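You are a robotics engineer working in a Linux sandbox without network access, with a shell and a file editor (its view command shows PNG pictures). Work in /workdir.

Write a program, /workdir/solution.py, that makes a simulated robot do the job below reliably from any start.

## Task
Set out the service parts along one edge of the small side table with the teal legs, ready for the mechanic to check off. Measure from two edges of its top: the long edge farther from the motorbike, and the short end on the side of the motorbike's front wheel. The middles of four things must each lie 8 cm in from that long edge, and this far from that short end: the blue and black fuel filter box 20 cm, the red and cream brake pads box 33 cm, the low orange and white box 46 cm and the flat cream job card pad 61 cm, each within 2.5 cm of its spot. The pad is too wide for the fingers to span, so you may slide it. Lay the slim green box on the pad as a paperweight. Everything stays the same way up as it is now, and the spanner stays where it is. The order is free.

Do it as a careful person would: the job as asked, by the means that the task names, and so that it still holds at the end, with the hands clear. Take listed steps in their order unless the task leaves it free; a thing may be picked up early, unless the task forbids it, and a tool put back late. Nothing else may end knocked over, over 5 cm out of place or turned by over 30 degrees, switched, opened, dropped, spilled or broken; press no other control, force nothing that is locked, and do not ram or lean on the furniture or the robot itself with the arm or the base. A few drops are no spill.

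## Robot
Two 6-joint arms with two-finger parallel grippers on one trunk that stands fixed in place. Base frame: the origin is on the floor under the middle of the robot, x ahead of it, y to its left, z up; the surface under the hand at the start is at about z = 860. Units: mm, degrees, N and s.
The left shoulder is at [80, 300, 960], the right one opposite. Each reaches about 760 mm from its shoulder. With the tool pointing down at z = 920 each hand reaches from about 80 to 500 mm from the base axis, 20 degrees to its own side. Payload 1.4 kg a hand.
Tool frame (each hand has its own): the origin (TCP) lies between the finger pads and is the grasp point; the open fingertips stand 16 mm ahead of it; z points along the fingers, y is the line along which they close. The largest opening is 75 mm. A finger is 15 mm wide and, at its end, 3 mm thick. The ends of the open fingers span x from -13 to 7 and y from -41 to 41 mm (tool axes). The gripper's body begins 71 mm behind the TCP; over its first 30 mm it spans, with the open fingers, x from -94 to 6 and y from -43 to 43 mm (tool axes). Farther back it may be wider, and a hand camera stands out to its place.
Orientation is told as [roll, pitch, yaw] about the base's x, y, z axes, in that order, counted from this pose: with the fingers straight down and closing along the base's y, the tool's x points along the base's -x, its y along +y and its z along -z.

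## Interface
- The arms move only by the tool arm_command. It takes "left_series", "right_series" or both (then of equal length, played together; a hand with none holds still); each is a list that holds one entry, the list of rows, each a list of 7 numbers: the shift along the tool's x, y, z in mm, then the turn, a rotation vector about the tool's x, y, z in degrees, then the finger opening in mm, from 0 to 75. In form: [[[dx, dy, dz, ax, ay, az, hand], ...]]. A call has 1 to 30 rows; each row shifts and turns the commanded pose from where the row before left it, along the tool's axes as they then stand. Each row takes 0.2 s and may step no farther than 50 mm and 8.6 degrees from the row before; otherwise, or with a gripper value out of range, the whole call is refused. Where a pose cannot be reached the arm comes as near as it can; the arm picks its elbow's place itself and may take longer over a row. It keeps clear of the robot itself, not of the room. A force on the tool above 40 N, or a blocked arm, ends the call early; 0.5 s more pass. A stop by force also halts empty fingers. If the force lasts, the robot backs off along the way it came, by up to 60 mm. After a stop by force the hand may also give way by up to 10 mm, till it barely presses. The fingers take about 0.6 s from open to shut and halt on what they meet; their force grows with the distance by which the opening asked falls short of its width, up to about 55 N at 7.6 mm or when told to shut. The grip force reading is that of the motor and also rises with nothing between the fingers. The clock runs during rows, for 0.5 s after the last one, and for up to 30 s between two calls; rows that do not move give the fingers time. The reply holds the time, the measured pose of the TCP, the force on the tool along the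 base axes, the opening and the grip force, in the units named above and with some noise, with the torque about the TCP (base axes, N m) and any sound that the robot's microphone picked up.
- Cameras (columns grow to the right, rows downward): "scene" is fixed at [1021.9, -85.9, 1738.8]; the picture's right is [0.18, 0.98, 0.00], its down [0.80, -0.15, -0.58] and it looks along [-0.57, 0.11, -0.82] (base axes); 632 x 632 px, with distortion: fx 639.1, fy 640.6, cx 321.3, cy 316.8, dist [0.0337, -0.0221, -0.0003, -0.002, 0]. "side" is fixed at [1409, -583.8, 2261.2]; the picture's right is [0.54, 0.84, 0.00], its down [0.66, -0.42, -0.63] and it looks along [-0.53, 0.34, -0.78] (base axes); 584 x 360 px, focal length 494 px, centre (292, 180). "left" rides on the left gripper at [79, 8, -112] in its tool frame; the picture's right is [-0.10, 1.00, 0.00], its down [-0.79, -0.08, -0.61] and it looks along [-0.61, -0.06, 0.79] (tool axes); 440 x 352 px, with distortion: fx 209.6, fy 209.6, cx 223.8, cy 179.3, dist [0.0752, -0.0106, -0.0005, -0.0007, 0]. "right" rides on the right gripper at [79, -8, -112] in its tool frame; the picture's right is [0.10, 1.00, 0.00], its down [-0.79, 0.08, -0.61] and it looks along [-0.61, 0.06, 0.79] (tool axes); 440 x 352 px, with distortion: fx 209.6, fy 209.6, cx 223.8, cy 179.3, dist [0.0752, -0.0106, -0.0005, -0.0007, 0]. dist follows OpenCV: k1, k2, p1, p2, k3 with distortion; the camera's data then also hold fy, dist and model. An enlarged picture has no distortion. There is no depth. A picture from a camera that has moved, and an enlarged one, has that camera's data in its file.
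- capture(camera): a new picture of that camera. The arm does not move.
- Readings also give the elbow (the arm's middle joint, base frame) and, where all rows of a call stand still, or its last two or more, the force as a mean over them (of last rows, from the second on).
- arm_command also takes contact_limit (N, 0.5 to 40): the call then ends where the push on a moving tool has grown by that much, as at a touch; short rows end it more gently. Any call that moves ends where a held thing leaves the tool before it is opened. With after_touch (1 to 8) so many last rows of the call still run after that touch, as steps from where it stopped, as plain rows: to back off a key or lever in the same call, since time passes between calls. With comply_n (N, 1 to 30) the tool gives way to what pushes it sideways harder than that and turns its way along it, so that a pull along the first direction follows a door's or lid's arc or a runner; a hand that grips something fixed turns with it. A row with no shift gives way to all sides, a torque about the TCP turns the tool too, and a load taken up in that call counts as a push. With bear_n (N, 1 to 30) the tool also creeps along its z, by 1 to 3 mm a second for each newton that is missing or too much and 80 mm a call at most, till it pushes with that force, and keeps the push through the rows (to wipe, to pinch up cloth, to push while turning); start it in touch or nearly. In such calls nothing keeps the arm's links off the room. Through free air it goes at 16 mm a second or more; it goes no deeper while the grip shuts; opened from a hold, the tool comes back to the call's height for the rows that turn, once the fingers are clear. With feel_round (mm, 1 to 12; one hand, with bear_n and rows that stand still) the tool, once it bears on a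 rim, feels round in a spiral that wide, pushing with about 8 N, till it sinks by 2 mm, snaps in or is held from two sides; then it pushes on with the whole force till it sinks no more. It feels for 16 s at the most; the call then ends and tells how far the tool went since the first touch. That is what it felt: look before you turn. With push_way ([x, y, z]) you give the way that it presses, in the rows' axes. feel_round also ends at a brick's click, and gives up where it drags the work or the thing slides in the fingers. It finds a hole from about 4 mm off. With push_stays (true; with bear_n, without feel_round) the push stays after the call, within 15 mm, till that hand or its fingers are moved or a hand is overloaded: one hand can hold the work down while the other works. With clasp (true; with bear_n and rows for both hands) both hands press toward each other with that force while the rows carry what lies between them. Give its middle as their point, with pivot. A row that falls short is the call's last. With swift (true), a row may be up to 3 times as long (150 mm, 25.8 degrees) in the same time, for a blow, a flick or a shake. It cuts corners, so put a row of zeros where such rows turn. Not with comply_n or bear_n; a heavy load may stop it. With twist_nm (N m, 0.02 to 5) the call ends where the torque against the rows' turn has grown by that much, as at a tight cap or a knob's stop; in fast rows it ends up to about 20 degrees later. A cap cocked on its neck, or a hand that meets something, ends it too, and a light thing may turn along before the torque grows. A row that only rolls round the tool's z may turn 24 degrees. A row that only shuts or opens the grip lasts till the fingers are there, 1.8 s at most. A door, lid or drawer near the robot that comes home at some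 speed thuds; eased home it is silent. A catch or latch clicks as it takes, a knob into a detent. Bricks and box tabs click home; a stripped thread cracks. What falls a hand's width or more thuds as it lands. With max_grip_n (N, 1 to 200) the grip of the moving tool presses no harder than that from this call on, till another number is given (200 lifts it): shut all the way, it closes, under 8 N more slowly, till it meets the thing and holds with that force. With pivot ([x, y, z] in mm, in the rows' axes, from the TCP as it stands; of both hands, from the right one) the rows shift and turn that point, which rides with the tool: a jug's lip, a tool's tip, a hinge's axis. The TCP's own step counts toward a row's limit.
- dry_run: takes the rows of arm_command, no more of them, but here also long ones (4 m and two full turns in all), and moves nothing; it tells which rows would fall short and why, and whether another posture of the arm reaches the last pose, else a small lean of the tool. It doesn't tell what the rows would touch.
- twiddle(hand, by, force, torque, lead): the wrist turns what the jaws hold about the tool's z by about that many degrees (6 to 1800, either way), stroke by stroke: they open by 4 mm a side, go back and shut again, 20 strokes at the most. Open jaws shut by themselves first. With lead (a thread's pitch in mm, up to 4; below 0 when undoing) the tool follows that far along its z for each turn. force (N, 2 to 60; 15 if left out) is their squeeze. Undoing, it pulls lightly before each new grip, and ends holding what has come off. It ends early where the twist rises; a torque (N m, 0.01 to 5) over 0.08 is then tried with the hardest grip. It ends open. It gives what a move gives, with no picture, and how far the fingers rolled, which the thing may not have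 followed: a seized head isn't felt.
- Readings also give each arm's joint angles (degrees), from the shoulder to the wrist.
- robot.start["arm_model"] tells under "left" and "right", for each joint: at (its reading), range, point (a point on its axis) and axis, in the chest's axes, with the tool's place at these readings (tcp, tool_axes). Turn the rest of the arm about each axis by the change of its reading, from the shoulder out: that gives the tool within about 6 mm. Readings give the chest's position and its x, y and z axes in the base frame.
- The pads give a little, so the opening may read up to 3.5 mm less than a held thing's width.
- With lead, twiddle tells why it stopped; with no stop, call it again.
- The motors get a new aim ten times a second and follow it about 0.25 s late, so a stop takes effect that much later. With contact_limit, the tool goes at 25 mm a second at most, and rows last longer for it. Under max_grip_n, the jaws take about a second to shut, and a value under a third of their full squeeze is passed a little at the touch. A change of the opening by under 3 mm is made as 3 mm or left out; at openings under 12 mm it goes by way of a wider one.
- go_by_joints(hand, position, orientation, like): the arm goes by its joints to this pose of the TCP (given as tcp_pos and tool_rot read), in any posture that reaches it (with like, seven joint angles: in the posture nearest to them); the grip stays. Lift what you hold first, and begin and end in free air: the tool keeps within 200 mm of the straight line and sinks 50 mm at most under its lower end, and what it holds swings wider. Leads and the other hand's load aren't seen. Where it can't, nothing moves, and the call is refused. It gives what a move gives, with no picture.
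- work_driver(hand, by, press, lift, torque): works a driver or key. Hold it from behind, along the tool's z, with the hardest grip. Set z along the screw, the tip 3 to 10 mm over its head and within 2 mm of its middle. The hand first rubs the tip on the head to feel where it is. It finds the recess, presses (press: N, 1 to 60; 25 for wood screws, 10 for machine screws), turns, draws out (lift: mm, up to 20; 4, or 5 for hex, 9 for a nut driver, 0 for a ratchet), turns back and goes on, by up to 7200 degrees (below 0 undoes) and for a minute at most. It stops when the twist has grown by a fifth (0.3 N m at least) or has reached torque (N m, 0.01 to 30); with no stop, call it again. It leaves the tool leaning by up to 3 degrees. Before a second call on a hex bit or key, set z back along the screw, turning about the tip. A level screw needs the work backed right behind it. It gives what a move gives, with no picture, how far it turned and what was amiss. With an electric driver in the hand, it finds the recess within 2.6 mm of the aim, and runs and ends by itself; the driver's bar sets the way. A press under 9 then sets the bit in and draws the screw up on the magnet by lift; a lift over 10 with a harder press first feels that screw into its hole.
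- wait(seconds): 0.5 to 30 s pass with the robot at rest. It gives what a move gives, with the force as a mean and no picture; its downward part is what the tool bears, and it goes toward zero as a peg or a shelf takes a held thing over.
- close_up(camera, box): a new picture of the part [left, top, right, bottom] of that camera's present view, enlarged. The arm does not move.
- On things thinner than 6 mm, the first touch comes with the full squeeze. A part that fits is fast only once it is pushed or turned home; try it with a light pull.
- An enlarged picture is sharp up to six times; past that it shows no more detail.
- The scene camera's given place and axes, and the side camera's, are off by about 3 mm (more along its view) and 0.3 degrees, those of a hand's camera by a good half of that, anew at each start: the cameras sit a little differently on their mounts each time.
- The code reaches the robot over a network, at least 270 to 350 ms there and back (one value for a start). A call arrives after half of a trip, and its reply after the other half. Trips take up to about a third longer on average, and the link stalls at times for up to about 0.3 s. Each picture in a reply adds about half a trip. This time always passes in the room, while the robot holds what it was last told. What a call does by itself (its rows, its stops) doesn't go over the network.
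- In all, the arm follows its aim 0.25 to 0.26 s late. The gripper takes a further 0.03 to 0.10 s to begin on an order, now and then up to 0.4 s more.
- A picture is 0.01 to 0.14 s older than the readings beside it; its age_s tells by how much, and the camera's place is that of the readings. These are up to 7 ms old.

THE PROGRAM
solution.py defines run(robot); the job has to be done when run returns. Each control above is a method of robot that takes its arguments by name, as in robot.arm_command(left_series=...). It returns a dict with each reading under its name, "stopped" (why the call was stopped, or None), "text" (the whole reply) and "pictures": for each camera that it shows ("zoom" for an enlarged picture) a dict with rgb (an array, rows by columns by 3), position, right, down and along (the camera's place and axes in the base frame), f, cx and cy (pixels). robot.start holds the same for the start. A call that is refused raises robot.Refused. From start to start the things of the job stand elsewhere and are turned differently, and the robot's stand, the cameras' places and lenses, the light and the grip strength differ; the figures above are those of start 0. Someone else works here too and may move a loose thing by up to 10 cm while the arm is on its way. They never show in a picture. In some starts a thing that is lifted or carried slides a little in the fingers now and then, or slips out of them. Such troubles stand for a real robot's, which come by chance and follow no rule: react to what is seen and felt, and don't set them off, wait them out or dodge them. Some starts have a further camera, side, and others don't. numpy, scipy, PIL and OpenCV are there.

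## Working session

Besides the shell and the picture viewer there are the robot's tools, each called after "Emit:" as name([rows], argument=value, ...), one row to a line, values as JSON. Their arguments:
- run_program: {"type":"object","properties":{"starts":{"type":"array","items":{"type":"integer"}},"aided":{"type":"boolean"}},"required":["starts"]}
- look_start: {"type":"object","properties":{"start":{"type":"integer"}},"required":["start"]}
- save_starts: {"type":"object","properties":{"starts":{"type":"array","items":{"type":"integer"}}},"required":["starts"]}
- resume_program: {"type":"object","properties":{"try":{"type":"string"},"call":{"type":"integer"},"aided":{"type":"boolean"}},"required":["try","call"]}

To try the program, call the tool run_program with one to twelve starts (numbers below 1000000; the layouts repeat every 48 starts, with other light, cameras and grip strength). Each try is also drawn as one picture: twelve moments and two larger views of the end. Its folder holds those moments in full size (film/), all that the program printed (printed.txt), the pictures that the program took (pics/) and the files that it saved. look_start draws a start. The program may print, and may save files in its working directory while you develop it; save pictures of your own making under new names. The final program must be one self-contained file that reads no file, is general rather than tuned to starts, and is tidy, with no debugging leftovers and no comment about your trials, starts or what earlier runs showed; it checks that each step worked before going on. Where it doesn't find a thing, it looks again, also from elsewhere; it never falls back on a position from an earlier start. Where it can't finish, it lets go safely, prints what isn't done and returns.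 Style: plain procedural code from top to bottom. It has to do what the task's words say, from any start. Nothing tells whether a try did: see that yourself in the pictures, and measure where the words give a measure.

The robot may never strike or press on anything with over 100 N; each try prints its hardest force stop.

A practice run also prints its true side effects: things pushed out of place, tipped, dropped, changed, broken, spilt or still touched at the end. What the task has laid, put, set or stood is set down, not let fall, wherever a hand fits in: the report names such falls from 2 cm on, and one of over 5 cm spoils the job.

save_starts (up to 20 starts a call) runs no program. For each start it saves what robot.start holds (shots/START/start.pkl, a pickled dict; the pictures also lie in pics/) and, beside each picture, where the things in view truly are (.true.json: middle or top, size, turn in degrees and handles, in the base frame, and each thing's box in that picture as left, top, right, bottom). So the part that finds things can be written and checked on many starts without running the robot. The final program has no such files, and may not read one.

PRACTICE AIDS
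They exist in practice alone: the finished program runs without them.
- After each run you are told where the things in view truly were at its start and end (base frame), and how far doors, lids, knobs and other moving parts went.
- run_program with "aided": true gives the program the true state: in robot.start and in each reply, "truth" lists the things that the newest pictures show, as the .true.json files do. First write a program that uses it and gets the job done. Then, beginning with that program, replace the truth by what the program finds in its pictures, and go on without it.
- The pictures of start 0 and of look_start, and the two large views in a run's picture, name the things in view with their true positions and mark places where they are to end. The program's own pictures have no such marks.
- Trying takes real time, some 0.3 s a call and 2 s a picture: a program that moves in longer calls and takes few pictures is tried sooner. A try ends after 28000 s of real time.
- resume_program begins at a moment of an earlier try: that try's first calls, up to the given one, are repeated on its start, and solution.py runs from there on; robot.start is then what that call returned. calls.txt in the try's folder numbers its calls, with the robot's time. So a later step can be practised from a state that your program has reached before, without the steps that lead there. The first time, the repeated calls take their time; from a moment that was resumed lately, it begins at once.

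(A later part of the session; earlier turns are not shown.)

```bash
cd /workdir && ls -la . src dev runs && cat src/1_base.py
```

```text
.:
total 44
drwxr-xr-x  9 agent agent 4096 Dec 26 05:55 .
drwxr-xr-x 22 root  root  4096 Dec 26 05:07 ..
drwxr-xr-x  2 agent agent 4096 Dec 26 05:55 dev
drwxr-xr-x  2 agent agent 4096 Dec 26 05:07 pics
drwxr-xr-x  7 agent agent 4096 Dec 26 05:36 runs
drwxr-xr-x 41 agent agent 4096 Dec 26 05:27 shots
-rw-r--r--  1 agent agent 5453 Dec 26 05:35 solution.py
drwxr-xr-x  2 agent agent 4096 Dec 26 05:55 src
drwxr-xr-x  3 agent agent 4096 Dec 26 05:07 start0
drwxr-xr-x  2 agent agent 4096 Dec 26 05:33 viz

dev:
total 545500
drwxr-xr-x 2 agent agent      4096 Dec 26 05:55 .
drwxr-xr-x 9 agent agent      4096 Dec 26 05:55 ..
-rw-r--r-- 1 agent agent      2979 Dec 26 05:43 common.py
-rw-r--r-- 1 agent agent      3180 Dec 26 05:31 explore1.py
-rw-r--r-- 1 agent agent      1971 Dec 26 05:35 explore2.py
-rw-r--r-- 1 agent agent 168799719 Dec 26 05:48 handfits.pkl
-rw-r--r-- 1 agent agent      2239 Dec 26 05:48 kin.py
-rw-r--r-- 1 agent agent   9196985 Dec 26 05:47 samples.pkl
-rw-r--r-- 1 agent agent 380504130 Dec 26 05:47 scenefits.pkl
-rw-r--r-- 1 agent agent      3587 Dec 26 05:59 side.txt
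-rw-r--r-- 1 agent agent       632 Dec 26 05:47 t1.py
-rw-r--r-- 1 agent agent      1467 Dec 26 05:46 t2.py
-rw-r--r-- 1 agent agent      1461 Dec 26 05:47 t3.py
-rw-r--r-- 1 agent agent      1213 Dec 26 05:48 t4.py
-rw-r--r-- 1 agent agent      1677 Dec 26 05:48 t5.py
-rw-r--r-- 1 agent agent      1802 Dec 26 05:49 t6.py
-rw-r--r-- 1 agent agent      1359 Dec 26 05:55 t7.py
-rw-r--r-- 1 agent agent      1840 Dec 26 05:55 util.py
-rw-r--r-- 1 agent agent     10500 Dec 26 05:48 v1.py
-rw-r--r-- 1 agent agent      1829 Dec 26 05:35 xlib.py

runs:
total 28
drwxr-xr-x 7 agent agent 4096 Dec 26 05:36 .
drwxr-xr-x 9 agent agent 4096 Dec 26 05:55 ..
drwxr-xr-x 3 agent agent 4096 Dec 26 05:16 002_start1
drwxr-xr-x 4 agent agent 4096 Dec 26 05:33 004_start0
drwxr-xr-x 4 agent agent 4096 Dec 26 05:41 005_start0
drwxr-xr-x 4 agent agent 4096 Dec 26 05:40 005_start1
drwxr-xr-x 4 agent agent 4096 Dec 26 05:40 005_start2

src:
total 36
drwxr-xr-x 2 agent agent  4096 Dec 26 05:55 .
drwxr-xr-x 9 agent agent  4096 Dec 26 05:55 ..
-rw-r--r-- 1 agent agent  7440 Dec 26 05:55 1_base.py
-rw-r--r-- 1 agent agent 17201 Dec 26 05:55 2_vision.py
"""Sets out the service parts along the edge of the side table and lays the green box on the pad.

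Each round looks the table over with the hands drawn back, picks one move, aims it by the hand's
camera and makes it. Things are carried low, round one another; the pad is slid by its top.
Lengths are in mm and angles in degrees. A thing's pose is [x, y, z, yaw] of its middle.
"""
import cv2
import numpy as np
from scipy.sparse import coo_matrix
from scipy.sparse.csgraph import dijkstra
from scipy.spatial.transform import Rotation

# ---------------------------------------------------------------- the job

TOP = 860.0
BEVEL = 4.0
SIZE = {"table": np.array([800.0, 420, 32]), "fuel": np.array([100.0, 50, 50]),
        "brake": np.array([100.0, 30, 85]), "jet": np.array([80.0, 60, 30]),
        "pad": np.array([127.0, 90, 9]), "green": np.array([90.0, 26, 26]),
        "spanner": np.array([184.0, 23, 5])}
TITLE = {"green": "green box", "fuel": "fuel filter box", "pad": "job card pad",
         "brake": "brake pads box", "jet": "orange and white box"}
FROM_END = {"fuel": 200, "brake": 330, "jet": 460, "pad": 610}
FROM_EDGE = 80 + BEVEL

# How much a pixel of each colour speaks for a thing's end, side and top, and against bare table.
# Colours: red, orange, green, blue, white, dark, cream, plain.
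LOOKS = {"green": [[-1, -1, 3, -1, 0, 0, 0, -1.5], [-1, -1, 3, -1, 0, 0, 0, -1.5], [-1, -1, 3, -1, 1, 0, 0, -1.5]],
         "fuel": [[-1, 0, -1, 3, -1, .5, 0, -1.5], [-1, -1, -1, 3, 0, 1.5, 0, -1.2], [-1, -1, -1, 3, 0, 1.5, 0, -1]],
         "pad": [[0, -1, -1, -1, .5, 0, 1, -.5], [2, -1, -1, -1, .5, 0, 1, -.5], [0, -2, -1, -1, 2, -.5, .5, -1]],
         "brake": [[3, 0, -1, -1, -.5, -.5, 0, -1.5], [2, 0, -1, -1, .5, .5, 1.5, -.6], [2, 0, -1, -1, 2, -.5, 1, -1.5]],
         "jet": [[0, 3, -1, -1, -.5, -.5, 0, -1.5], [0, 2, -1, -1, 1, .5, 1, -.6], [-1, 3, -1, -1, 2, -.5, 1, -1.5]]}

# ---------------------------------------------------------------- the robot

SIDE = {"left": 1, "right": -1}
UPPER_ARM, FOREARM, ELBOW_ZERO, WRIST, TOOL_AHEAD, TOOL_ASIDE = 264.0, 252.2, 13.77, 74.0, 166.3, 44.0
JOINT_RANGE = np.array([[-100, 100], [-35, 110], [29, 158], [-83, 83], [-80, 80], [-113, 113]], float)
OPEN = 75.0
UP = np.array([0.0, 0, 1])
DOWN = np.diag([-1.0, 1, -1])
CUBE = np.array([[x, y, z] for x in (-.5, .5) for y in (-.5, .5) for z in (-.5, .5)])
# Cuts through a finger, in tool axes: z, x of its slanted edge, thickness. Its straight edge is at FINGER_X.
FINGER = np.array([[16, -5, 1.4], [8, -13, 3.3], [0, -21, 4.7], [-10, -31, 6.3], [-22, -44, 10.8],
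                   [-36, -58, 16.7], [-50, -94, 22.7], [-63, -94, 24.9]])
FINGER_X = 6.5


class Trouble(Exception):
    """A step did not go as planned."""


# ---------------------------------------------------------------- geometry

def spin(yaw):
    """Rotation matrices about the vertical."""
    a = np.radians(yaw)
    c, s, o = np.cos(a), np.sin(a), np.zeros_like(a)
    return np.stack([np.stack([c, -s, o], -1), np.stack([s, c, o], -1), np.stack([o, o, o + 1], -1)], -2)


def turn(rotvec):
    return Rotation.from_rotvec(rotvec, degrees=True).as_matrix()


def rotvec_of(matrix):
    return Rotation.from_matrix(matrix).as_rotvec(degrees=True)


def wrap(angle, period=360):
    return (angle + period / 2) % period - period / 2


def ramp(x, zero, one):
    return np.clip((x - zero) / (one - zero), 0, 1)


def tool_axes(yaw, lean, roll=0):
    """The tool pointing down, leant towards the heading yaw and rolled about its fingers."""
    return spin(yaw) @ turn([0, -lean, 0]) @ DOWN @ spin(roll)


def to_world(pose, points):
    return points @ spin(pose[3]).T + pose[:3]


def to_local(pose, points):
    return (points - pose[:3]) @ spin(pose[3])


def corners(name, pose):
    return to_world(pose, CUBE * SIZE[name])


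def box_distance(name, pose, points):
    """Distance of points from a thing; below zero inside it."""
    d = np.abs(to_local(pose, points)) - SIZE[name] / 2
    return np.linalg.norm(np.maximum(d, 0), axis=-1) + np.minimum(d.max(-1), 0)


def edge_room(table, points):
    """How far points lie in from the nearest edge of the table."""
    return (SIZE["table"][:2] / 2 - np.abs(to_local(table, points)[..., :2])).min(-1)


def rests_on_pad(world, pose):
    return "pad" in world and bool((np.abs(to_local(world["pad"], pose[:3])[:2]) < SIZE["pad"][:2] / 2).all())


# ---------------------------------------------------------------- arm model

def joints_for(side, p, axes):
    """Joint angles for tool poses. Beyond reach the elbow comes out straight, which is out of range."""
    x, z = axes[..., 0], axes[..., 2]
    w = p - TOOL_AHEAD * z - TOOL_ASIDE * x - [60, 300 * side, 960]
    swing = np.arctan2(w[..., 1], w[..., 0])
    frame = spin(np.degrees(swing))
    out, across = frame[..., 0], frame[..., 1]
    pitch = np.arctan2((z * out).sum(-1), z[..., 2]) % (2 * np.pi)
    sway = np.arcsin(np.clip((z * across).sum(-1), -1, 1))
    r = np.hypot(w[..., 0], w[..., 1]) - 20 - WRIST * np.sin(pitch)
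    h = w[..., 2] - WRIST * np.cos(pitch)
    bend = np.arccos(np.clip((r * r + h * h - UPPER_ARM ** 2 - FOREARM ** 2) / (2 * UPPER_ARM * FOREARM), -1, 1))
    shoulder = np.arctan2(r, h) - np.arctan2(FOREARM * np.sin(bend), UPPER_ARM + FOREARM * np.cos(bend))
    elbow = bend + np.radians(ELBOW_ZERO)
    unrolled = np.cos(pitch)[..., None] * out - np.sin(pitch)[..., None] * UP
    roll = np.arctan2((np.cross(unrolled, x) * z).sum(-1), (unrolled * x).sum(-1))
    return np.degrees(np.stack([swing, shoulder, elbow, pitch - shoulder - elbow, sway, roll], -1))


def links_at(side, q):
    """For joint angles: the TCP, the tool's axes, a point on each joint's axis and those axes."""
    frame = spin(q[..., 0])
    out, across, up = frame[..., 0], frame[..., 1], frame[..., 2]
    a = np.radians(q)[..., None]
    slopes = np.cumsum(a[..., 1:4, :], -2)
    slopes[..., 1, :] -= np.radians(ELBOW_ZERO)
    upper, fore, link = np.moveaxis(np.sin(slopes) * out[..., None, :] + np.cos(slopes) * UP, -2, 0)
    foot = np.zeros_like(out) + [60, 300 * side, 960]
    points = np.cumsum(np.stack([foot, 20 * out, UPPER_ARM * upper, FOREARM * fore, WRIST * link, 0 * out], -2), -2)
    unrolled = np.cross(across, link)
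    z = np.cos(a[..., 4, :]) * link + np.sin(a[..., 4, :]) * across
    x = np.cos(a[..., 5, :]) * unrolled + np.sin(a[..., 5, :]) * np.cross(z, unrolled)
    tcp = points[..., 5, :] + TOOL_AHEAD * z + TOOL_ASIDE * x
    return tcp, np.stack([x, np.cross(z, x), z], -1), points, np.stack([up, across, across, across, -unrolled, z], -2)


def hand_parts(side, gap):
    """The hand as convex pieces, each a set of points in tool axes."""
    parts = []
    for sign in (-1, 1):
        for cuts in (FINGER[:6], FINGER[5:]):
            parts.append([[x, sign * (gap / 2 + y), z] for z, back, thick in cuts for y in (0, thick)
                          for x in np.linspace(back, FINGER_X, int((FINGER_X - back) / 18) + 2)])
    parts.append([[x, y, z] for x in np.linspace(-94, 6, 5) for y in np.linspace(-43, 43, 5) for z in (-59, -84)])
    ring = spin(np.arange(0.0, 360, 45))[..., 0]
    parts.append(np.concatenate([r * ring + [-TOOL_ASIDE, 0, z] for r, z in ((36, -105), (36, -130), (66, -166))]))
    camera = np.array([84, 8 * side, -118])
    parts.append(np.vstack([CUBE * 24 + camera, np.linspace([0, 0, -112], camera, 6)]))
    return [np.array(part, float) for part in parts]
```

```bash
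cd /workdir && cat src/2_vision.py
```

```text
# ---------------------------------------------------------------- pictures

def make_view(picture):
    """A picture without distortion, with its camera's pose and a mask of the pixels that may be used."""
    lens = np.array([[picture["f"], 0, picture["cx"] - .5],
                     [0, picture.get("fy", picture["f"]), picture["cy"] - .5], [0, 0, 1]])
    height, width = picture["rgb"].shape[:2]
    dist = np.array(picture.get("dist", np.zeros(5)), float)
    u, v = cv2.initUndistortRectifyMap(lens, dist, None, lens, (width, height), cv2.CV_32FC1)
    rgb = cv2.remap(np.asarray(picture["rgb"], np.uint8), u, v, cv2.INTER_CUBIC, borderMode=cv2.BORDER_REPLICATE)
    axes = Rotation.from_matrix(np.stack([picture["right"], picture["down"], picture["along"]], 1)).as_matrix()
    return {"lens": lens, "axes": axes, "eye": np.array(picture["position"], float),
            "log": np.log(cv2.GaussianBlur(rgb.astype(np.float32), (0, 0), 0.7) + 12),
            "free": (u > 1) & (v > 1) & (u < width - 2) & (v < height - 2)}


def shifted(view, shift, pivot):
    """The view with its camera turned about pivot by shift[:3] and moved by shift[3:6]."""
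    rotation = turn(shift[:3])
    return {**view, "axes": rotation @ view["axes"], "eye": rotation @ (view["eye"] - pivot) + pivot + shift[3:6]}


def project(view, points):
    q = (points - view["eye"]) @ (view["lens"] @ view["axes"].T).T
    return q[..., :2] / np.maximum(q[..., 2:], 1), q[..., 2]


def sample(image, uv):
    uv = uv.astype(np.float32)
    return cv2.remap(image, uv[..., 0], uv[..., 1], cv2.INTER_LINEAR, borderMode=cv2.BORDER_REPLICATE)


def outline(view, points, grow=0):
    """Mask of the pixels that a convex body covers."""
    mask = np.zeros(view["free"].shape, np.uint8)
    uv, depth = project(view, points)
    if (depth > 10).sum() > 2:
        hull = cv2.convexHull(np.round(uv[depth > 10]).astype(np.int32))
        cv2.fillConvexPoly(mask, hull, 1)
        if grow:
            cv2.polylines(mask, [hull], True, 1, 2 * grow)
    return mask > 0


def bare_table(view, world):
    """Mask of the pixels where the table's top should show."""
    grid = np.stack(np.meshgrid(np.linspace(-.48, .48, 41), np.linspace(-.47, .47, 21), [.6]), -1).reshape(-1, 3)
    mask = outline(view, to_world(world["table"], grid * SIZE["table"])) & view["free"]
    for name in world:
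        if name != "table":
            mask &= ~outline(view, corners(name, world[name]), 4)
    return mask


def tints(view, bare):
    """Hue, strength of colour and lightness of each pixel, all against the table's top."""
    rel = view["log"] - np.median(view["log"][bare if bare.sum() > 200 else view["free"]], 0)
    red, blue = rel[..., 0] - rel[..., 1], rel[..., 2] - rel[..., 1]
    return np.degrees(np.arctan2(blue, red)), np.hypot(red, blue), rel.mean(2)


def colours(view, bare):
    """Each pixel's share in the colours of LOOKS."""
    hue, strength, light = tints(view, bare)
    vivid = ramp(strength, .08, .2)
    shares = [vivid * ramp(np.abs(wrap(hue - middle)), 31, 19) for middle in (0, -50, -140, 130)]
    white, dark = (1 - vivid) * ramp(light, .09, .2), (1 - vivid) * ramp(light, -.45, -.75)
    rest = 1 - vivid - white - dark
    cream = rest * ramp(strength * np.cos(np.radians(hue + 45)), .02, .05)
    return np.stack(shares + [white, dark, cream, rest - cream], -1).astype(np.float32) * view["free"][..., None]


def row_sums(shares, name):
    """Running sums along the rows of what speaks for each kind of face of a thing."""
    return [np.pad(np.cumsum(shares @ np.array(w, np.float32), 1), ((1, 1), (1, 0))) for w in LOOKS[name]]


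def face_sum(sums, uv, rows=12):
    """Sum of the evidence in each of many quadrilaterals; zero for those that face away."""
    total = np.zeros(len(uv))
    a, b = uv, np.roll(uv, -1, 1)
    facing = (a[..., 0] * b[..., 1] - a[..., 1] * b[..., 0]).sum(1) < 0
    a, b = a[facing, None], b[facing, None]
    low, high = np.clip([a[..., 1].min((1, 2)), a[..., 1].max((1, 2))], -1, len(sums) - 2)
    row = (low[:, None] + (high - low)[:, None] * (np.arange(rows) + .5) / rows)[..., None]
    crossing = (b[..., 1] <= row).astype(int) - (a[..., 1] <= row)
    column = a[..., 0] + (row - a[..., 1]) * (b[..., 0] - a[..., 0]) / np.where(crossing, b[..., 1] - a[..., 1], 1)
    values = sums[np.round(row).astype(int) + 1, np.clip(column + 1, 0, sums.shape[1] - 1).astype(int)]
    total[facing] = (values * crossing).sum((1, 2)) * (high - low) / rows
    return total


def evidence(view, sums, name, middles, frames):
    """How well the picture's colours bear out each of many poses of a thing."""
    total = 0
    for axis, sign in ((0, -1), (0, 1), (1, -1), (1, 1), (2, 1)):
        quad = np.roll([[sign, -1, -sign], [sign, 1, -sign], [sign, 1, sign], [sign, -1, sign]], axis, 1)
        uv, depth = project(view, np.einsum("nij,kj->nki", frames, quad * SIZE[name] / 2) + middles[:, None])
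        total = total + face_sum(sums[axis], uv) * (depth.min(1) > 5)
    return total


def climb(score, middle, spread, first=1000):
    """The best point of a score, by drawing ever tighter clouds of guesses."""
    random, cloud = np.random.default_rng(0), np.diag(spread ** 2) if spread.ndim == 1 else spread
    floor = np.diag(np.diag(cloud)) * 4e-4
    for count in [first] + [400] * 6:
        guesses = random.multivariate_normal(middle, cloud, count)
        best = guesses[np.argsort(-score(guesses))[:35]]
        middle, cloud = best.mean(0), 1.3 * np.cov(best.T) + floor
    return middle


# ---------------------------------------------------------------- fitting edges

def hidden_by(name, pose, eye, points):
    start, half = to_local(pose, eye), SIZE[name] / 2 + 2
    ray = to_local(pose, points) - start + 1e-9
    a, b = (-half - start) / ray, (half - start) / ray
    enter, leave = np.minimum(a, b).max(1), np.maximum(a, b).min(1)
    return (enter < leave) & (enter < 1) & (leave > 0)


def edge_points(view, world, name):
    """Points on a thing's edges that the camera sees, a few pixels apart, and the edges' directions."""
    pose, half = world[name], SIZE[name] / 2
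    eye, limit = to_local(pose, view["eye"]), np.array(view["free"].shape[::-1]) - 1
    points, ways = [np.zeros((0, 3))], [np.zeros((0, 3))]
    for k, i, j in ((0, 1, 2), (1, 2, 0), (2, 0, 1)):
        for si, sj in ((-1, -1), (-1, 1), (1, -1), (1, 1)):
            if si * eye[i] < half[i] and sj * eye[j] < half[j]:
                continue
            steps = np.arange(2 - half[k], half[k] - 1.9)
            line = np.zeros((len(steps), 3))
            line[:, k], line[:, i], line[:, j] = steps, si * half[i], sj * half[j]
            line = to_world(pose, line)
            uv, depth = project(view, line)
            inside = (depth > 20) & ((uv > 0) & (uv < limit)).all(1)
            if inside.any():
                kept = np.unique(np.linalg.norm(uv[inside] - uv[inside][0], axis=1) // 5, return_index=True)[1]
                points.append(line[inside][kept])
                ways.append(np.tile(spin(pose[3])[:, k], (len(kept), 1)))
    points, ways = np.concatenate(points), np.concatenate(ways)
    u, v = np.round(project(view, points)[0]).astype(int).T
    seen = view["free"][v, u]
    for other in world:
        if other not in (name, "table"):
            seen &= ~hidden_by(other, world[other], view["eye"], points)
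    return points[seen], ways[seen]


def contrast(step):
    """Size of a step in log colour, with changes of hue counting more than those of lightness."""
    grey = step.mean(-1, keepdims=True)
    return np.sqrt(3 * ((step - grey) ** 2).sum(-1) + grey[..., 0] ** 2)


def match_edges(view, points, ways, reach):
    """For each point: pixels to the picture's nearest edge, that edge's strength, and pixels per mm of shift."""
    uv, depth = project(view, points)
    along = project(view, points + ways)[0] - uv
    along /= np.linalg.norm(along, axis=1, keepdims=True) + 1e-9
    normal = along[:, ::-1] * [-1, 1]
    steps = np.arange(-reach - 2, reach + 2.1, .5)
    line = uv[:, None] + steps[:, None] * normal[:, None]
    profile = sum(sample(view["log"], line + k * along[:, None]) for k in (-2, 0, 2)) / 3
    slope = contrast(profile[:, 4:] - profile[:, :-4])
    before, here, after, steps = slope[:, :-2], slope[:, 1:-1], slope[:, 2:], steps[3:-3]
    strength = ((here >= before) & (here > after)) * here ** 2 / (here ** 2 + .07 ** 2)
    offset = steps + np.clip(.25 * (before - after) / np.minimum(before - 2 * here + after, -1e-6), -.25, .25)
    best = np.arange(len(points)), (strength * np.exp(-2 * (steps / reach) ** 2)).argmax(1)
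    camera = view["lens"] @ view["axes"].T
    gain = (normal @ camera[:2] - (normal * uv).sum(1, keepdims=True) * camera[2]) / depth[:, None]
    return offset[best], strength[best], gain


def robust_step(slopes, offsets, strengths, reach, prior, x):
    """One step of a least-squares fit that shrugs off stray edges. Gives the step and its information matrix."""
    step = np.zeros(len(x))
    for _ in range(6):
        weights = strengths / (1 + ((offsets - slopes @ step) / (reach / 4)) ** 2)
        information = slopes.T @ (slopes * weights[:, None]) + prior
        step = np.linalg.solve(information, slopes.T @ (weights * offsets) - prior @ x)
    return step, information


def fit_edges(view, world, slack, camera_cov, pivot, first=np.zeros(6)):
    """Fits the camera's pose and the poses of the things in slack (name: spread) to the picture's edges.

    Gives the camera's shift, its covariance, the fitted world, and for each thing the number of its
    edge points and the share of them that the picture bears out.
    """
    names = list(slack)
    prior = np.diag(np.repeat([0.0, 0.0] + [slack[name] ** -2 for name in names], 3))
    prior[:6, :6] = np.linalg.inv(camera_cov)
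    x = np.concatenate([first, np.zeros(3 * len(names))])
    fitted = dict(world)
    for reach in (6, 6, 4, 4, 3, 3, 2, 2):
        now, rows = shifted(view, x, pivot), [np.zeros((0, len(x) + 3))]
        for k, name in enumerate(names):
            points, ways = edge_points(now, fitted, name)
            if len(points):
                offsets, strengths, gain = match_edges(now, points, ways, reach)
                row = np.zeros((len(points), len(x) + 3))
                row[:, :3], row[:, 3:6] = np.radians(np.cross(gain, points - pivot - x[3:6])), -gain
                row[:, 6 + 3 * k:8 + 3 * k] = gain[:, :2]
                row[:, 8 + 3 * k] = np.radians(np.cross(points - fitted[name][:3], gain)[:, 2])
                row[:, -3], row[:, -2], row[:, -1] = offsets, strengths, k
                rows.append(row)
        rows = np.concatenate(rows)
        slopes, (offsets, strengths, owner) = rows[:, :-3], rows[:, -3:].T
        step, information = robust_step(slopes, offsets, strengths, reach, prior, x)
        x += step
        fitted.update({name: world[name] + np.insert(x[6 + 3 * k:9 + 3 * k], 2, 0) for k, name in enumerate(names)})
    borne_out = strengths * (np.abs(offsets - slopes @ step) < 1)
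    quality = {name: ((owner == k).sum(), borne_out[owner == k].sum() / max((owner == k).sum(), 1))
               for k, name in enumerate(names)}
    return x[:6], np.linalg.inv(information)[:6, :6], fitted, quality


# ---------------------------------------------------------------- finding the table and the things

def plan_view(view, middle, yaw, half, cell):
    """The picture as seen from above at the table's height, and the mask of its usable cells."""
    a, b = np.meshgrid(np.arange(-half[0], half[0] + 1, cell), np.arange(-half[1], half[1] + 1, cell))
    points = to_world(np.array([*middle[:2], TOP - 2, yaw]), np.stack([a, b, 0 * a], -1))
    uv, depth = project(view, points)
    usable = (sample(view["free"].astype(np.float32), uv) > .99) & (depth > 0)
    return sample(view["log"], uv), usable, points


def find_table(views):
    """The rectangle of the table's size with the clearest edges and the plainest inside."""
    cell, best_score, best = 5, -np.inf, None
    length, width = (SIZE["table"][:2] / cell).astype(int)
    soft = [{**view, "log": cv2.GaussianBlur(view["log"], (0, 0), 1)} for view in views]
    for yaw in np.arange(0, 180, 1.5):
        score = 0
        for view in soft:
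            image, usable, points = plan_view(view, [550, 0], yaw, (900, 600), cell)
            usable = cv2.erode(usable.astype(np.uint8), np.ones((3, 3))) > 0
            rough = 0
            for axis, span, apart in ((0, length, width), (1, width, length)):
                step = np.roll(image, 1, axis) - np.roll(image, -1, axis)
                rough = rough + ramp(contrast(step), .05, .15)
                edge = contrast(cv2.blur(step, (11, 1) if axis == 0 else (1, 11)))
                edge = np.where(usable, edge ** 2 / (edge ** 2 + .05 ** 2), .5)
                edge = cv2.blur(edge, (span, 1) if axis == 0 else (1, span))
                score = score + np.roll(edge, apart // 2, axis) + np.roll(edge, -apart // 2, axis)
            odd = np.maximum(ramp(rough, 0, 1), ramp(image.mean(2), np.log(100), np.log(70)))
            score = score - 4 * cv2.blur(np.where(usable, odd, .3), (length - 6, width - 6))
        score = score[width // 2:-width // 2, length // 2:-length // 2]
        if score.max() > best_score:
            row, column = np.unravel_index(score.argmax(), score.shape)
            x, y, _ = points[row + width // 2, column + length // 2]
            best_score, best = score.max(), np.array([x, y, TOP - BEVEL - SIZE["table"][2] / 2, yaw])
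    return best


def resting_height(world, name, pose):
    return TOP + SIZE[name][2] / 2 + (SIZE["pad"][2] if name == "green" and rests_on_pad(world, pose) else 0)


def hiding(view, world, name):
    """Mask of the pixels that belong to other things, but for the pad, which hides nothing."""
    mask = np.zeros(view["free"].shape, bool)
    for other in world:
        if other not in (name, "table", "spanner") and (other, name) != ("pad", "green"):
            mask |= outline(view, corners(other, world[other]))
    return mask


def search_thing(view, shares, world, name):
    """The pose anywhere on the table that the picture's colours bear out best."""
    sums = row_sums(shares * ~hiding(view, world, name)[..., None], name)
    a, b = np.meshgrid(*(np.arange(10 - half, half, 10) for half in SIZE["table"][:2] / 2))
    spots = to_world(world["table"], np.stack([a, b, 0 * a], -1).reshape(-1, 3))
    spots[:, 2] = TOP + SIZE[name][2] / 2
    scores = [evidence(view, sums, name, spots, spin(np.full(len(spots), yaw))) for yaw in (0.0, 60.0, 120.0)]
    spots = np.repeat(spots[np.argsort(-np.max(scores, 0))[:200]], 18, 0)
    yaws = np.tile(np.arange(0.0, 180, 10), 200)
    best = (evidence(view, sums, name, spots, spin(yaws)) * project(view, spots)[1] ** 2).argmax()
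    z = resting_height(world, name, spots[best])
    x, y, yaw = climb(lambda g: evidence(view, sums, name, np.insert(g[:, :2], 2, z, 1), spin(g[:, 2])),
                      np.array([*spots[best, :2], yaws[best]]), np.array([7.0, 7, 7]), 400)
    return np.array([x, y, z, yaw])


def likeness(view, shares, world, name):
    """How many pixels of a thing should show, and the mean evidence for it in them."""
    shown = view["free"] & ~hiding(view, world, name)
    pixels = (outline(view, corners(name, world[name])) & shown).sum()
    sums = row_sums(shares * shown[..., None], name)
    return pixels, evidence(view, sums, name, world[name][None, :3], spin(world[name][None, 3]))[0] / max(pixels, 1)


def find_things(view, known, names):
    """Adds to the known world those of the named things that this view shows beyond doubt."""
    world = dict(known)
    shares = colours(view, bare_table(view, world))
    for name in names + names:
        world[name] = search_thing(view, shares, world, name)
    _, _, world, quality = fit_edges(view, world, dict.fromkeys(names, 5.0), np.eye(6) * 1e-6, view["eye"])
    found = {}
    for name in names:
        pixels, mean = likeness(view, shares, world, name)
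        whole = cv2.contourArea(cv2.convexHull(project(view, corners(name, world[name]))[0].astype(np.float32)))
        if pixels > .4 * whole and mean > .3 and quality[name][1] > .45:
            found[name] = world[name]
    return {**known, **found}


def find_spanner(view, world):
    """The long, slim streak of fine detail on the bare table, if there is one."""
    view = {**view, "free": bare_table(view, world)}
    cell, best_score, best = 2, .1, None
    length, width = (SIZE["spanner"][:2] / cell).astype(int)
    for yaw in np.arange(0, 180, 4):
        image, usable, points = plan_view(view, world["table"], yaw, (450, 450), cell)
        usable = cv2.erode(usable.astype(np.uint8), np.ones((3, 3)))
        detail = ramp(contrast(np.roll(image, 1, 0) - np.roll(image, -1, 0)), .05, .15) * usable
        score = 2 * cv2.blur(detail, (length, width)) - 2 * cv2.blur(detail, (length + 10, 3 * width))
        if score.max() > best_score:
            x, y, _ = points[np.unravel_index(score.argmax(), score.shape)]
            best_score, best = score.max(), np.array([x, y, TOP + SIZE["spanner"][2] / 2, yaw])
    return best
```

```bash
cd /workdir && cat dev/util.py dev/t7.py dev/xlib.py dev/common.py
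```

```text
import sys,glob,time,types
sys.path.insert(0,'/workdir/dev')
from common import starts,load,save,montage,pickle,np,cv2,json
src=''.join(open(f).read() for f in sorted(glob.glob('/workdir/src/[0-9]_*.py')))
S=types.ModuleType('S'); open('/tmp/sol_built.py','w').write(src); exec(compile(src,'/tmp/sol_built.py','exec'),S.__dict__)
np.set_printoptions(precision=1,suppress=True,linewidth=200,legacy='1.25')
NAMES={'side table top':'table','fuel filter box':'fuel','brake pads box':'brake','jet kit box':'jet','job card pad':'pad','spark plug box':'green','12 mm spanner':'spanner'}
def world_of(T):
    W={}
    for n,t in T.items():
        if 'centre' in t: W[NAMES[n]]=np.array([*t['centre'][:2],t['foot_top_z'][0]+S.SIZE[NAMES[n]][2]/2,t['yaw']])
        else: W['table']=np.array([*t['top'][:2],840.,t['yaw']])+np.append(S.spin(t['yaw'])[:,1]*10,0)
    return W
def rot_of(rpy): return S.Rotation.from_euler('xyz',rpy,degrees=True).as_matrix()@S.DOWN
def draw(v,W,scale=1):
    im=cv2.resize(np.clip(np.exp(v['log'])-12,0,255).astype(np.uint8),None,fx=scale,fy=scale,interpolation=cv2.INTER_CUBIC)
    fr=cv2.resize(v['free'].astype(np.uint8),None,fx=scale,fy=scale,interpolation=cv2.INTER_NEAREST)
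    cv2.drawContours(im,cv2.findContours(fr,cv2.RETR_LIST,cv2.CHAIN_APPROX_NONE)[0],-1,(0,255,255),1)
    for n in W:
        P,_=S.edge_points(v,W,n)
        for u in S.project(v,P)[0]: cv2.circle(im,tuple(np.round(((u+.5)*scale-.5)).astype(int).tolist()),1,(255,0,255),-1)
    return im
def mask_arms(v,d):
    for h,side in S.SIDE.items():
        p=np.array(d[h+'_tcp_pos']); R=rot_of(d[h+'_tool_rot']); pts=S.links_at(side,S.joints_for(side,p,R))[2]
        for b in [part@R.T+p for part in S.hand_parts(side,75)]+[np.vstack([S.CUBE*80+pts[k],S.CUBE*80+pts[k+1]]) for k in (1,2,3)]:
            v['free']=v['free']&~S.outline(v,b,5)
from util import *
cam=sys.argv[1]; t0=time.time(); E={}
for s in starts():
    d,T=load(s); W=world_of(T)
    v=S.make_view(d['pictures'][cam]); mask_arms(v,d)
    t=time.time(); tb=S.find_table([v]); t1=time.time()-t
    cov=np.diag([.25]*3+[3.]*3)**2
    x,_,w,q=S.fit_edges(v,{'table':tb},{'table':20.},cov,v['eye']); v=S.shifted(v,x,v['eye'])
    t=time.time(); w=S.find_things(v,w,list(S.TITLE)); t2=time.time()-t
    sp=S.find_spanner(v,w)
    if sp is not None: w['spanner']=sp
    e=w['table']-W['table']; e[3]=S.wrap(e[3],180)
    line=f"{s} table {e[[0,1,3]]} q {q['table'][1]:.2f} "
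    sh=S.colours(v,S.bare_table(v,w))
    for n in list(S.TITLE)+['spanner']:
        if n not in w: line+=f'| {n} MISSING '; continue
        if n not in W: continue
        a=S.to_local(w['table'],w[n][:3])*(1 if abs(S.wrap(w['table'][3]-W['table'][3]))<90 else -1); b=S.to_local(W['table'],W[n][:3])
        er=np.linalg.norm((a-b)[:2]); ey=S.wrap(w[n][3]-W[n][3],180)
        E.setdefault(n,[]).append([er,abs(ey),S.likeness(v,sh,w,n)[1] if n!='spanner' else 0])
        if er>(4 if n!='spanner' else 20) or abs(ey)>3: line+=f'| {n} {er:.1f} {ey:.1f} '
    if '|' in line or q['table'][1]<0.7 or np.abs(e).max()>9: print(line,f'{t1:.1f} {t2:.1f}')
np.set_printoptions(precision=2)
for n in E: print(n,np.median(E[n],0),np.min(E[n],0)[2])
print(time.time()-t0)
import pickle, time
SIDE={'left':1,'right':-1}
class X:
    def __init__(s,robot):
        s.robot=robot; s.log=[]
        s.cmd={h:(np.array(robot.start[h+'_tcp_pos']),rot_of(robot.start[h+'_tool_rot'])) for h in ('left','right')}
        s.rec('start',robot.start)
    def rec(s,tag,r):
        s.log.append((tag,r,dict(s.cmd))); return r
    def move(s,h,p,R,gap=75,hold=1,tag='',step=25,**kw):
        p0,R0=s.cmd[h]; p=np.array(p,float)
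        rv=Rot.from_matrix(R0.T@R).as_rotvec()
        n=int(max(np.linalg.norm(p-p0)/step,np.degrees(np.linalg.norm(rv))/6))+1
        rows=[];Rk=R0
        for k in range(n):
            rows.append([*(Rk.T@(p-p0)/n),*np.degrees(rv/n),gap]); Rk=Rk@Rot.from_rotvec(rv/n).as_matrix()
        rows+=[[0]*6+[gap]]*hold
        rows=[[float(a) for a in r] for r in rows]
        for k in range(0,len(rows),30):
            r=s.robot.arm_command(**{h+'_series':[rows[k:k+30]]},**kw)
        s.cmd[h]=(p,R)
        Rr=rot_of(r[h+'_tool_rot']); pr=np.array(r[h+'_tcp_pos'])
        dq=ik(SIDE[h],pr,Rr)[0]-ik(SIDE[h],p,R)[0]
        print(tag,h,'cmd',p.round(1),'err',(pr-p).round(1),'rot',np.degrees(Rot.from_matrix(Rr@R.T).as_rotvec()).round(1),'dq',dq.round(2),'F',r[h+'_contact_force'],r['stopped'],r['time_s'],[l for l in r['text'].split('\n') if l.split(':')[0] not in s.robot.start and 'allow' not in l])
        return s.rec(tag,r)
    def cap(s,c): return s.rec('cap',s.robot.capture(camera=c))
    def zoom(s,cam,P,size):
        pic=s.robot.start['pictures'][cam]
        d=np.array(P)-pic['position']; u=pic['cx']+pic['f']*(d@pic['right'])/(d@pic['along']); v=pic['cy']+pic['f']*(d@pic['down'])/(d@pic['along'])
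        return s.rec('zoom',s.robot.close_up(camera=cam,box=[int(u-size),int(v-size),int(u+size),int(v+size)]))
    def save(s): pickle.dump(s.log,open('log.pkl','wb'))
import pickle, json, glob, os, numpy as np, cv2
def starts(): return sorted(int(os.path.basename(os.path.dirname(p))) for p in glob.glob('/workdir/shots/*/start.pkl'))
def load(s):
    d=pickle.load(open(f'/workdir/shots/{s}/start.pkl','rb'))
    T={}
    for f in glob.glob(f'/workdir/shots/{s}/pics/*.true.json'):
        for t in json.load(open(f))['things']: T.setdefault(t['name'],t)
    return d,T
def save(name,rgb): cv2.imwrite('/workdir/viz/'+name,cv2.cvtColor(np.ascontiguousarray(rgb),cv2.COLOR_RGB2BGR))
def montage(ims,n):
    h=max(i.shape[0] for i in ims); w=max(i.shape[1] for i in ims)
    r=(len(ims)+n-1)//n
    M=np.zeros((r*h,n*w,3),np.uint8)
    for k,i in enumerate(ims): M[k//n*h:k//n*h+i.shape[0],k%n*w:k%n*w+i.shape[1]]=i
    return M
def project(pic,P):
    d=np.asarray(P,float)-pic['position']; z=d@pic['along']; x=d@pic['right']/z; y=d@pic['down']/z
    if 'dist' in pic:
        k1,k2,p1,p2,k3=pic['dist']; r2=x*x+y*y; g=1+k1*r2+k2*r2*r2+k3*r2**3
        x,y=x*g+2*p1*x*y+p2*(r2+2*x*x),y*g+p1*(r2+2*y*y)+2*p2*x*y
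    return np.stack([pic['cx']+pic['f']*x,pic['cy']+pic.get('fy',pic['f'])*y],-1),z
def truth_boxes(T):
    B=[]
    for n,t in T.items():
        if 'centre' in t: B.append((np.array(t['centre'][:2]+[t['foot_top_z'][0]+t['size'][2]/2]),t['yaw'],np.array(t['size'])))
        else: B.append((np.array(t['top'])-[0,0,15],t['yaw'],np.array([800,420,30.])))
    return B
def draw_boxes(pic,B,scale=1,col=(255,0,255)):
    im=cv2.resize(pic['rgb'],None,fx=scale,fy=scale,interpolation=cv2.INTER_CUBIC)
    for c,yaw,sz in B:
        a=np.radians(yaw); R=np.array([[np.cos(a),-np.sin(a),0],[np.sin(a),np.cos(a),0],[0,0,1]])
        for ax in range(3):
            for s1 in (-1,1):
                for s2 in (-1,1):
                    P=np.zeros((40,3)); P[:,ax]=np.linspace(-1,1,40); P[:,(ax+1)%3]=s1; P[:,(ax+2)%3]=s2
                    cl=(pic['position']-c)@R
                    if not (cl[(ax+1)%3]*s1>sz[(ax+1)%3]/2 or cl[(ax+2)%3]*s2>sz[(ax+2)%3]/2): continue
                    W=(P*sz/2)@R.T+c; uv,z=project(pic,W); d=W-pic['position']; ok=z>0.5*np.linalg.norm(d,axis=1)
                    if ok.sum()>1: cv2.polylines(im,[np.round(((uv[ok]+.5)*scale-.5)*16).astype(np.int32)],False,col,1,cv2.LINE_AA,4)
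    return im
def rays(pic):
    h,w=pic['rgb'].shape[:2]; u,v=np.meshgrid(np.arange(w,dtype=float),np.arange(h,dtype=float))
    K=np.array([[pic['f'],0,pic['cx']],[0,pic.get('fy',pic['f']),pic['cy']],[0,0,1]])
    xy=cv2.undistortPoints(np.stack([u,v],-1).reshape(-1,1,2),K,np.array(pic.get('dist',np.zeros(5)),float)).reshape(h,w,2)
    return xy[...,:1]*pic['right']+xy[...,1:]*pic['down']+pic['along']
def table_mask(pic,T,inset=20):
    d=rays(pic); t=(860-pic['position'][2])/np.minimum(d[...,2],-1e-6); P=pic['position']+d*t[...,None]
    tb=T['side table top']; a=np.radians(tb['yaw']); q=P[...,:2]-tb['top'][:2]
    return (np.abs(q@[np.cos(a),np.sin(a)])<400-inset)&(np.abs(q@[-np.sin(a),np.cos(a)])<210-inset)
```

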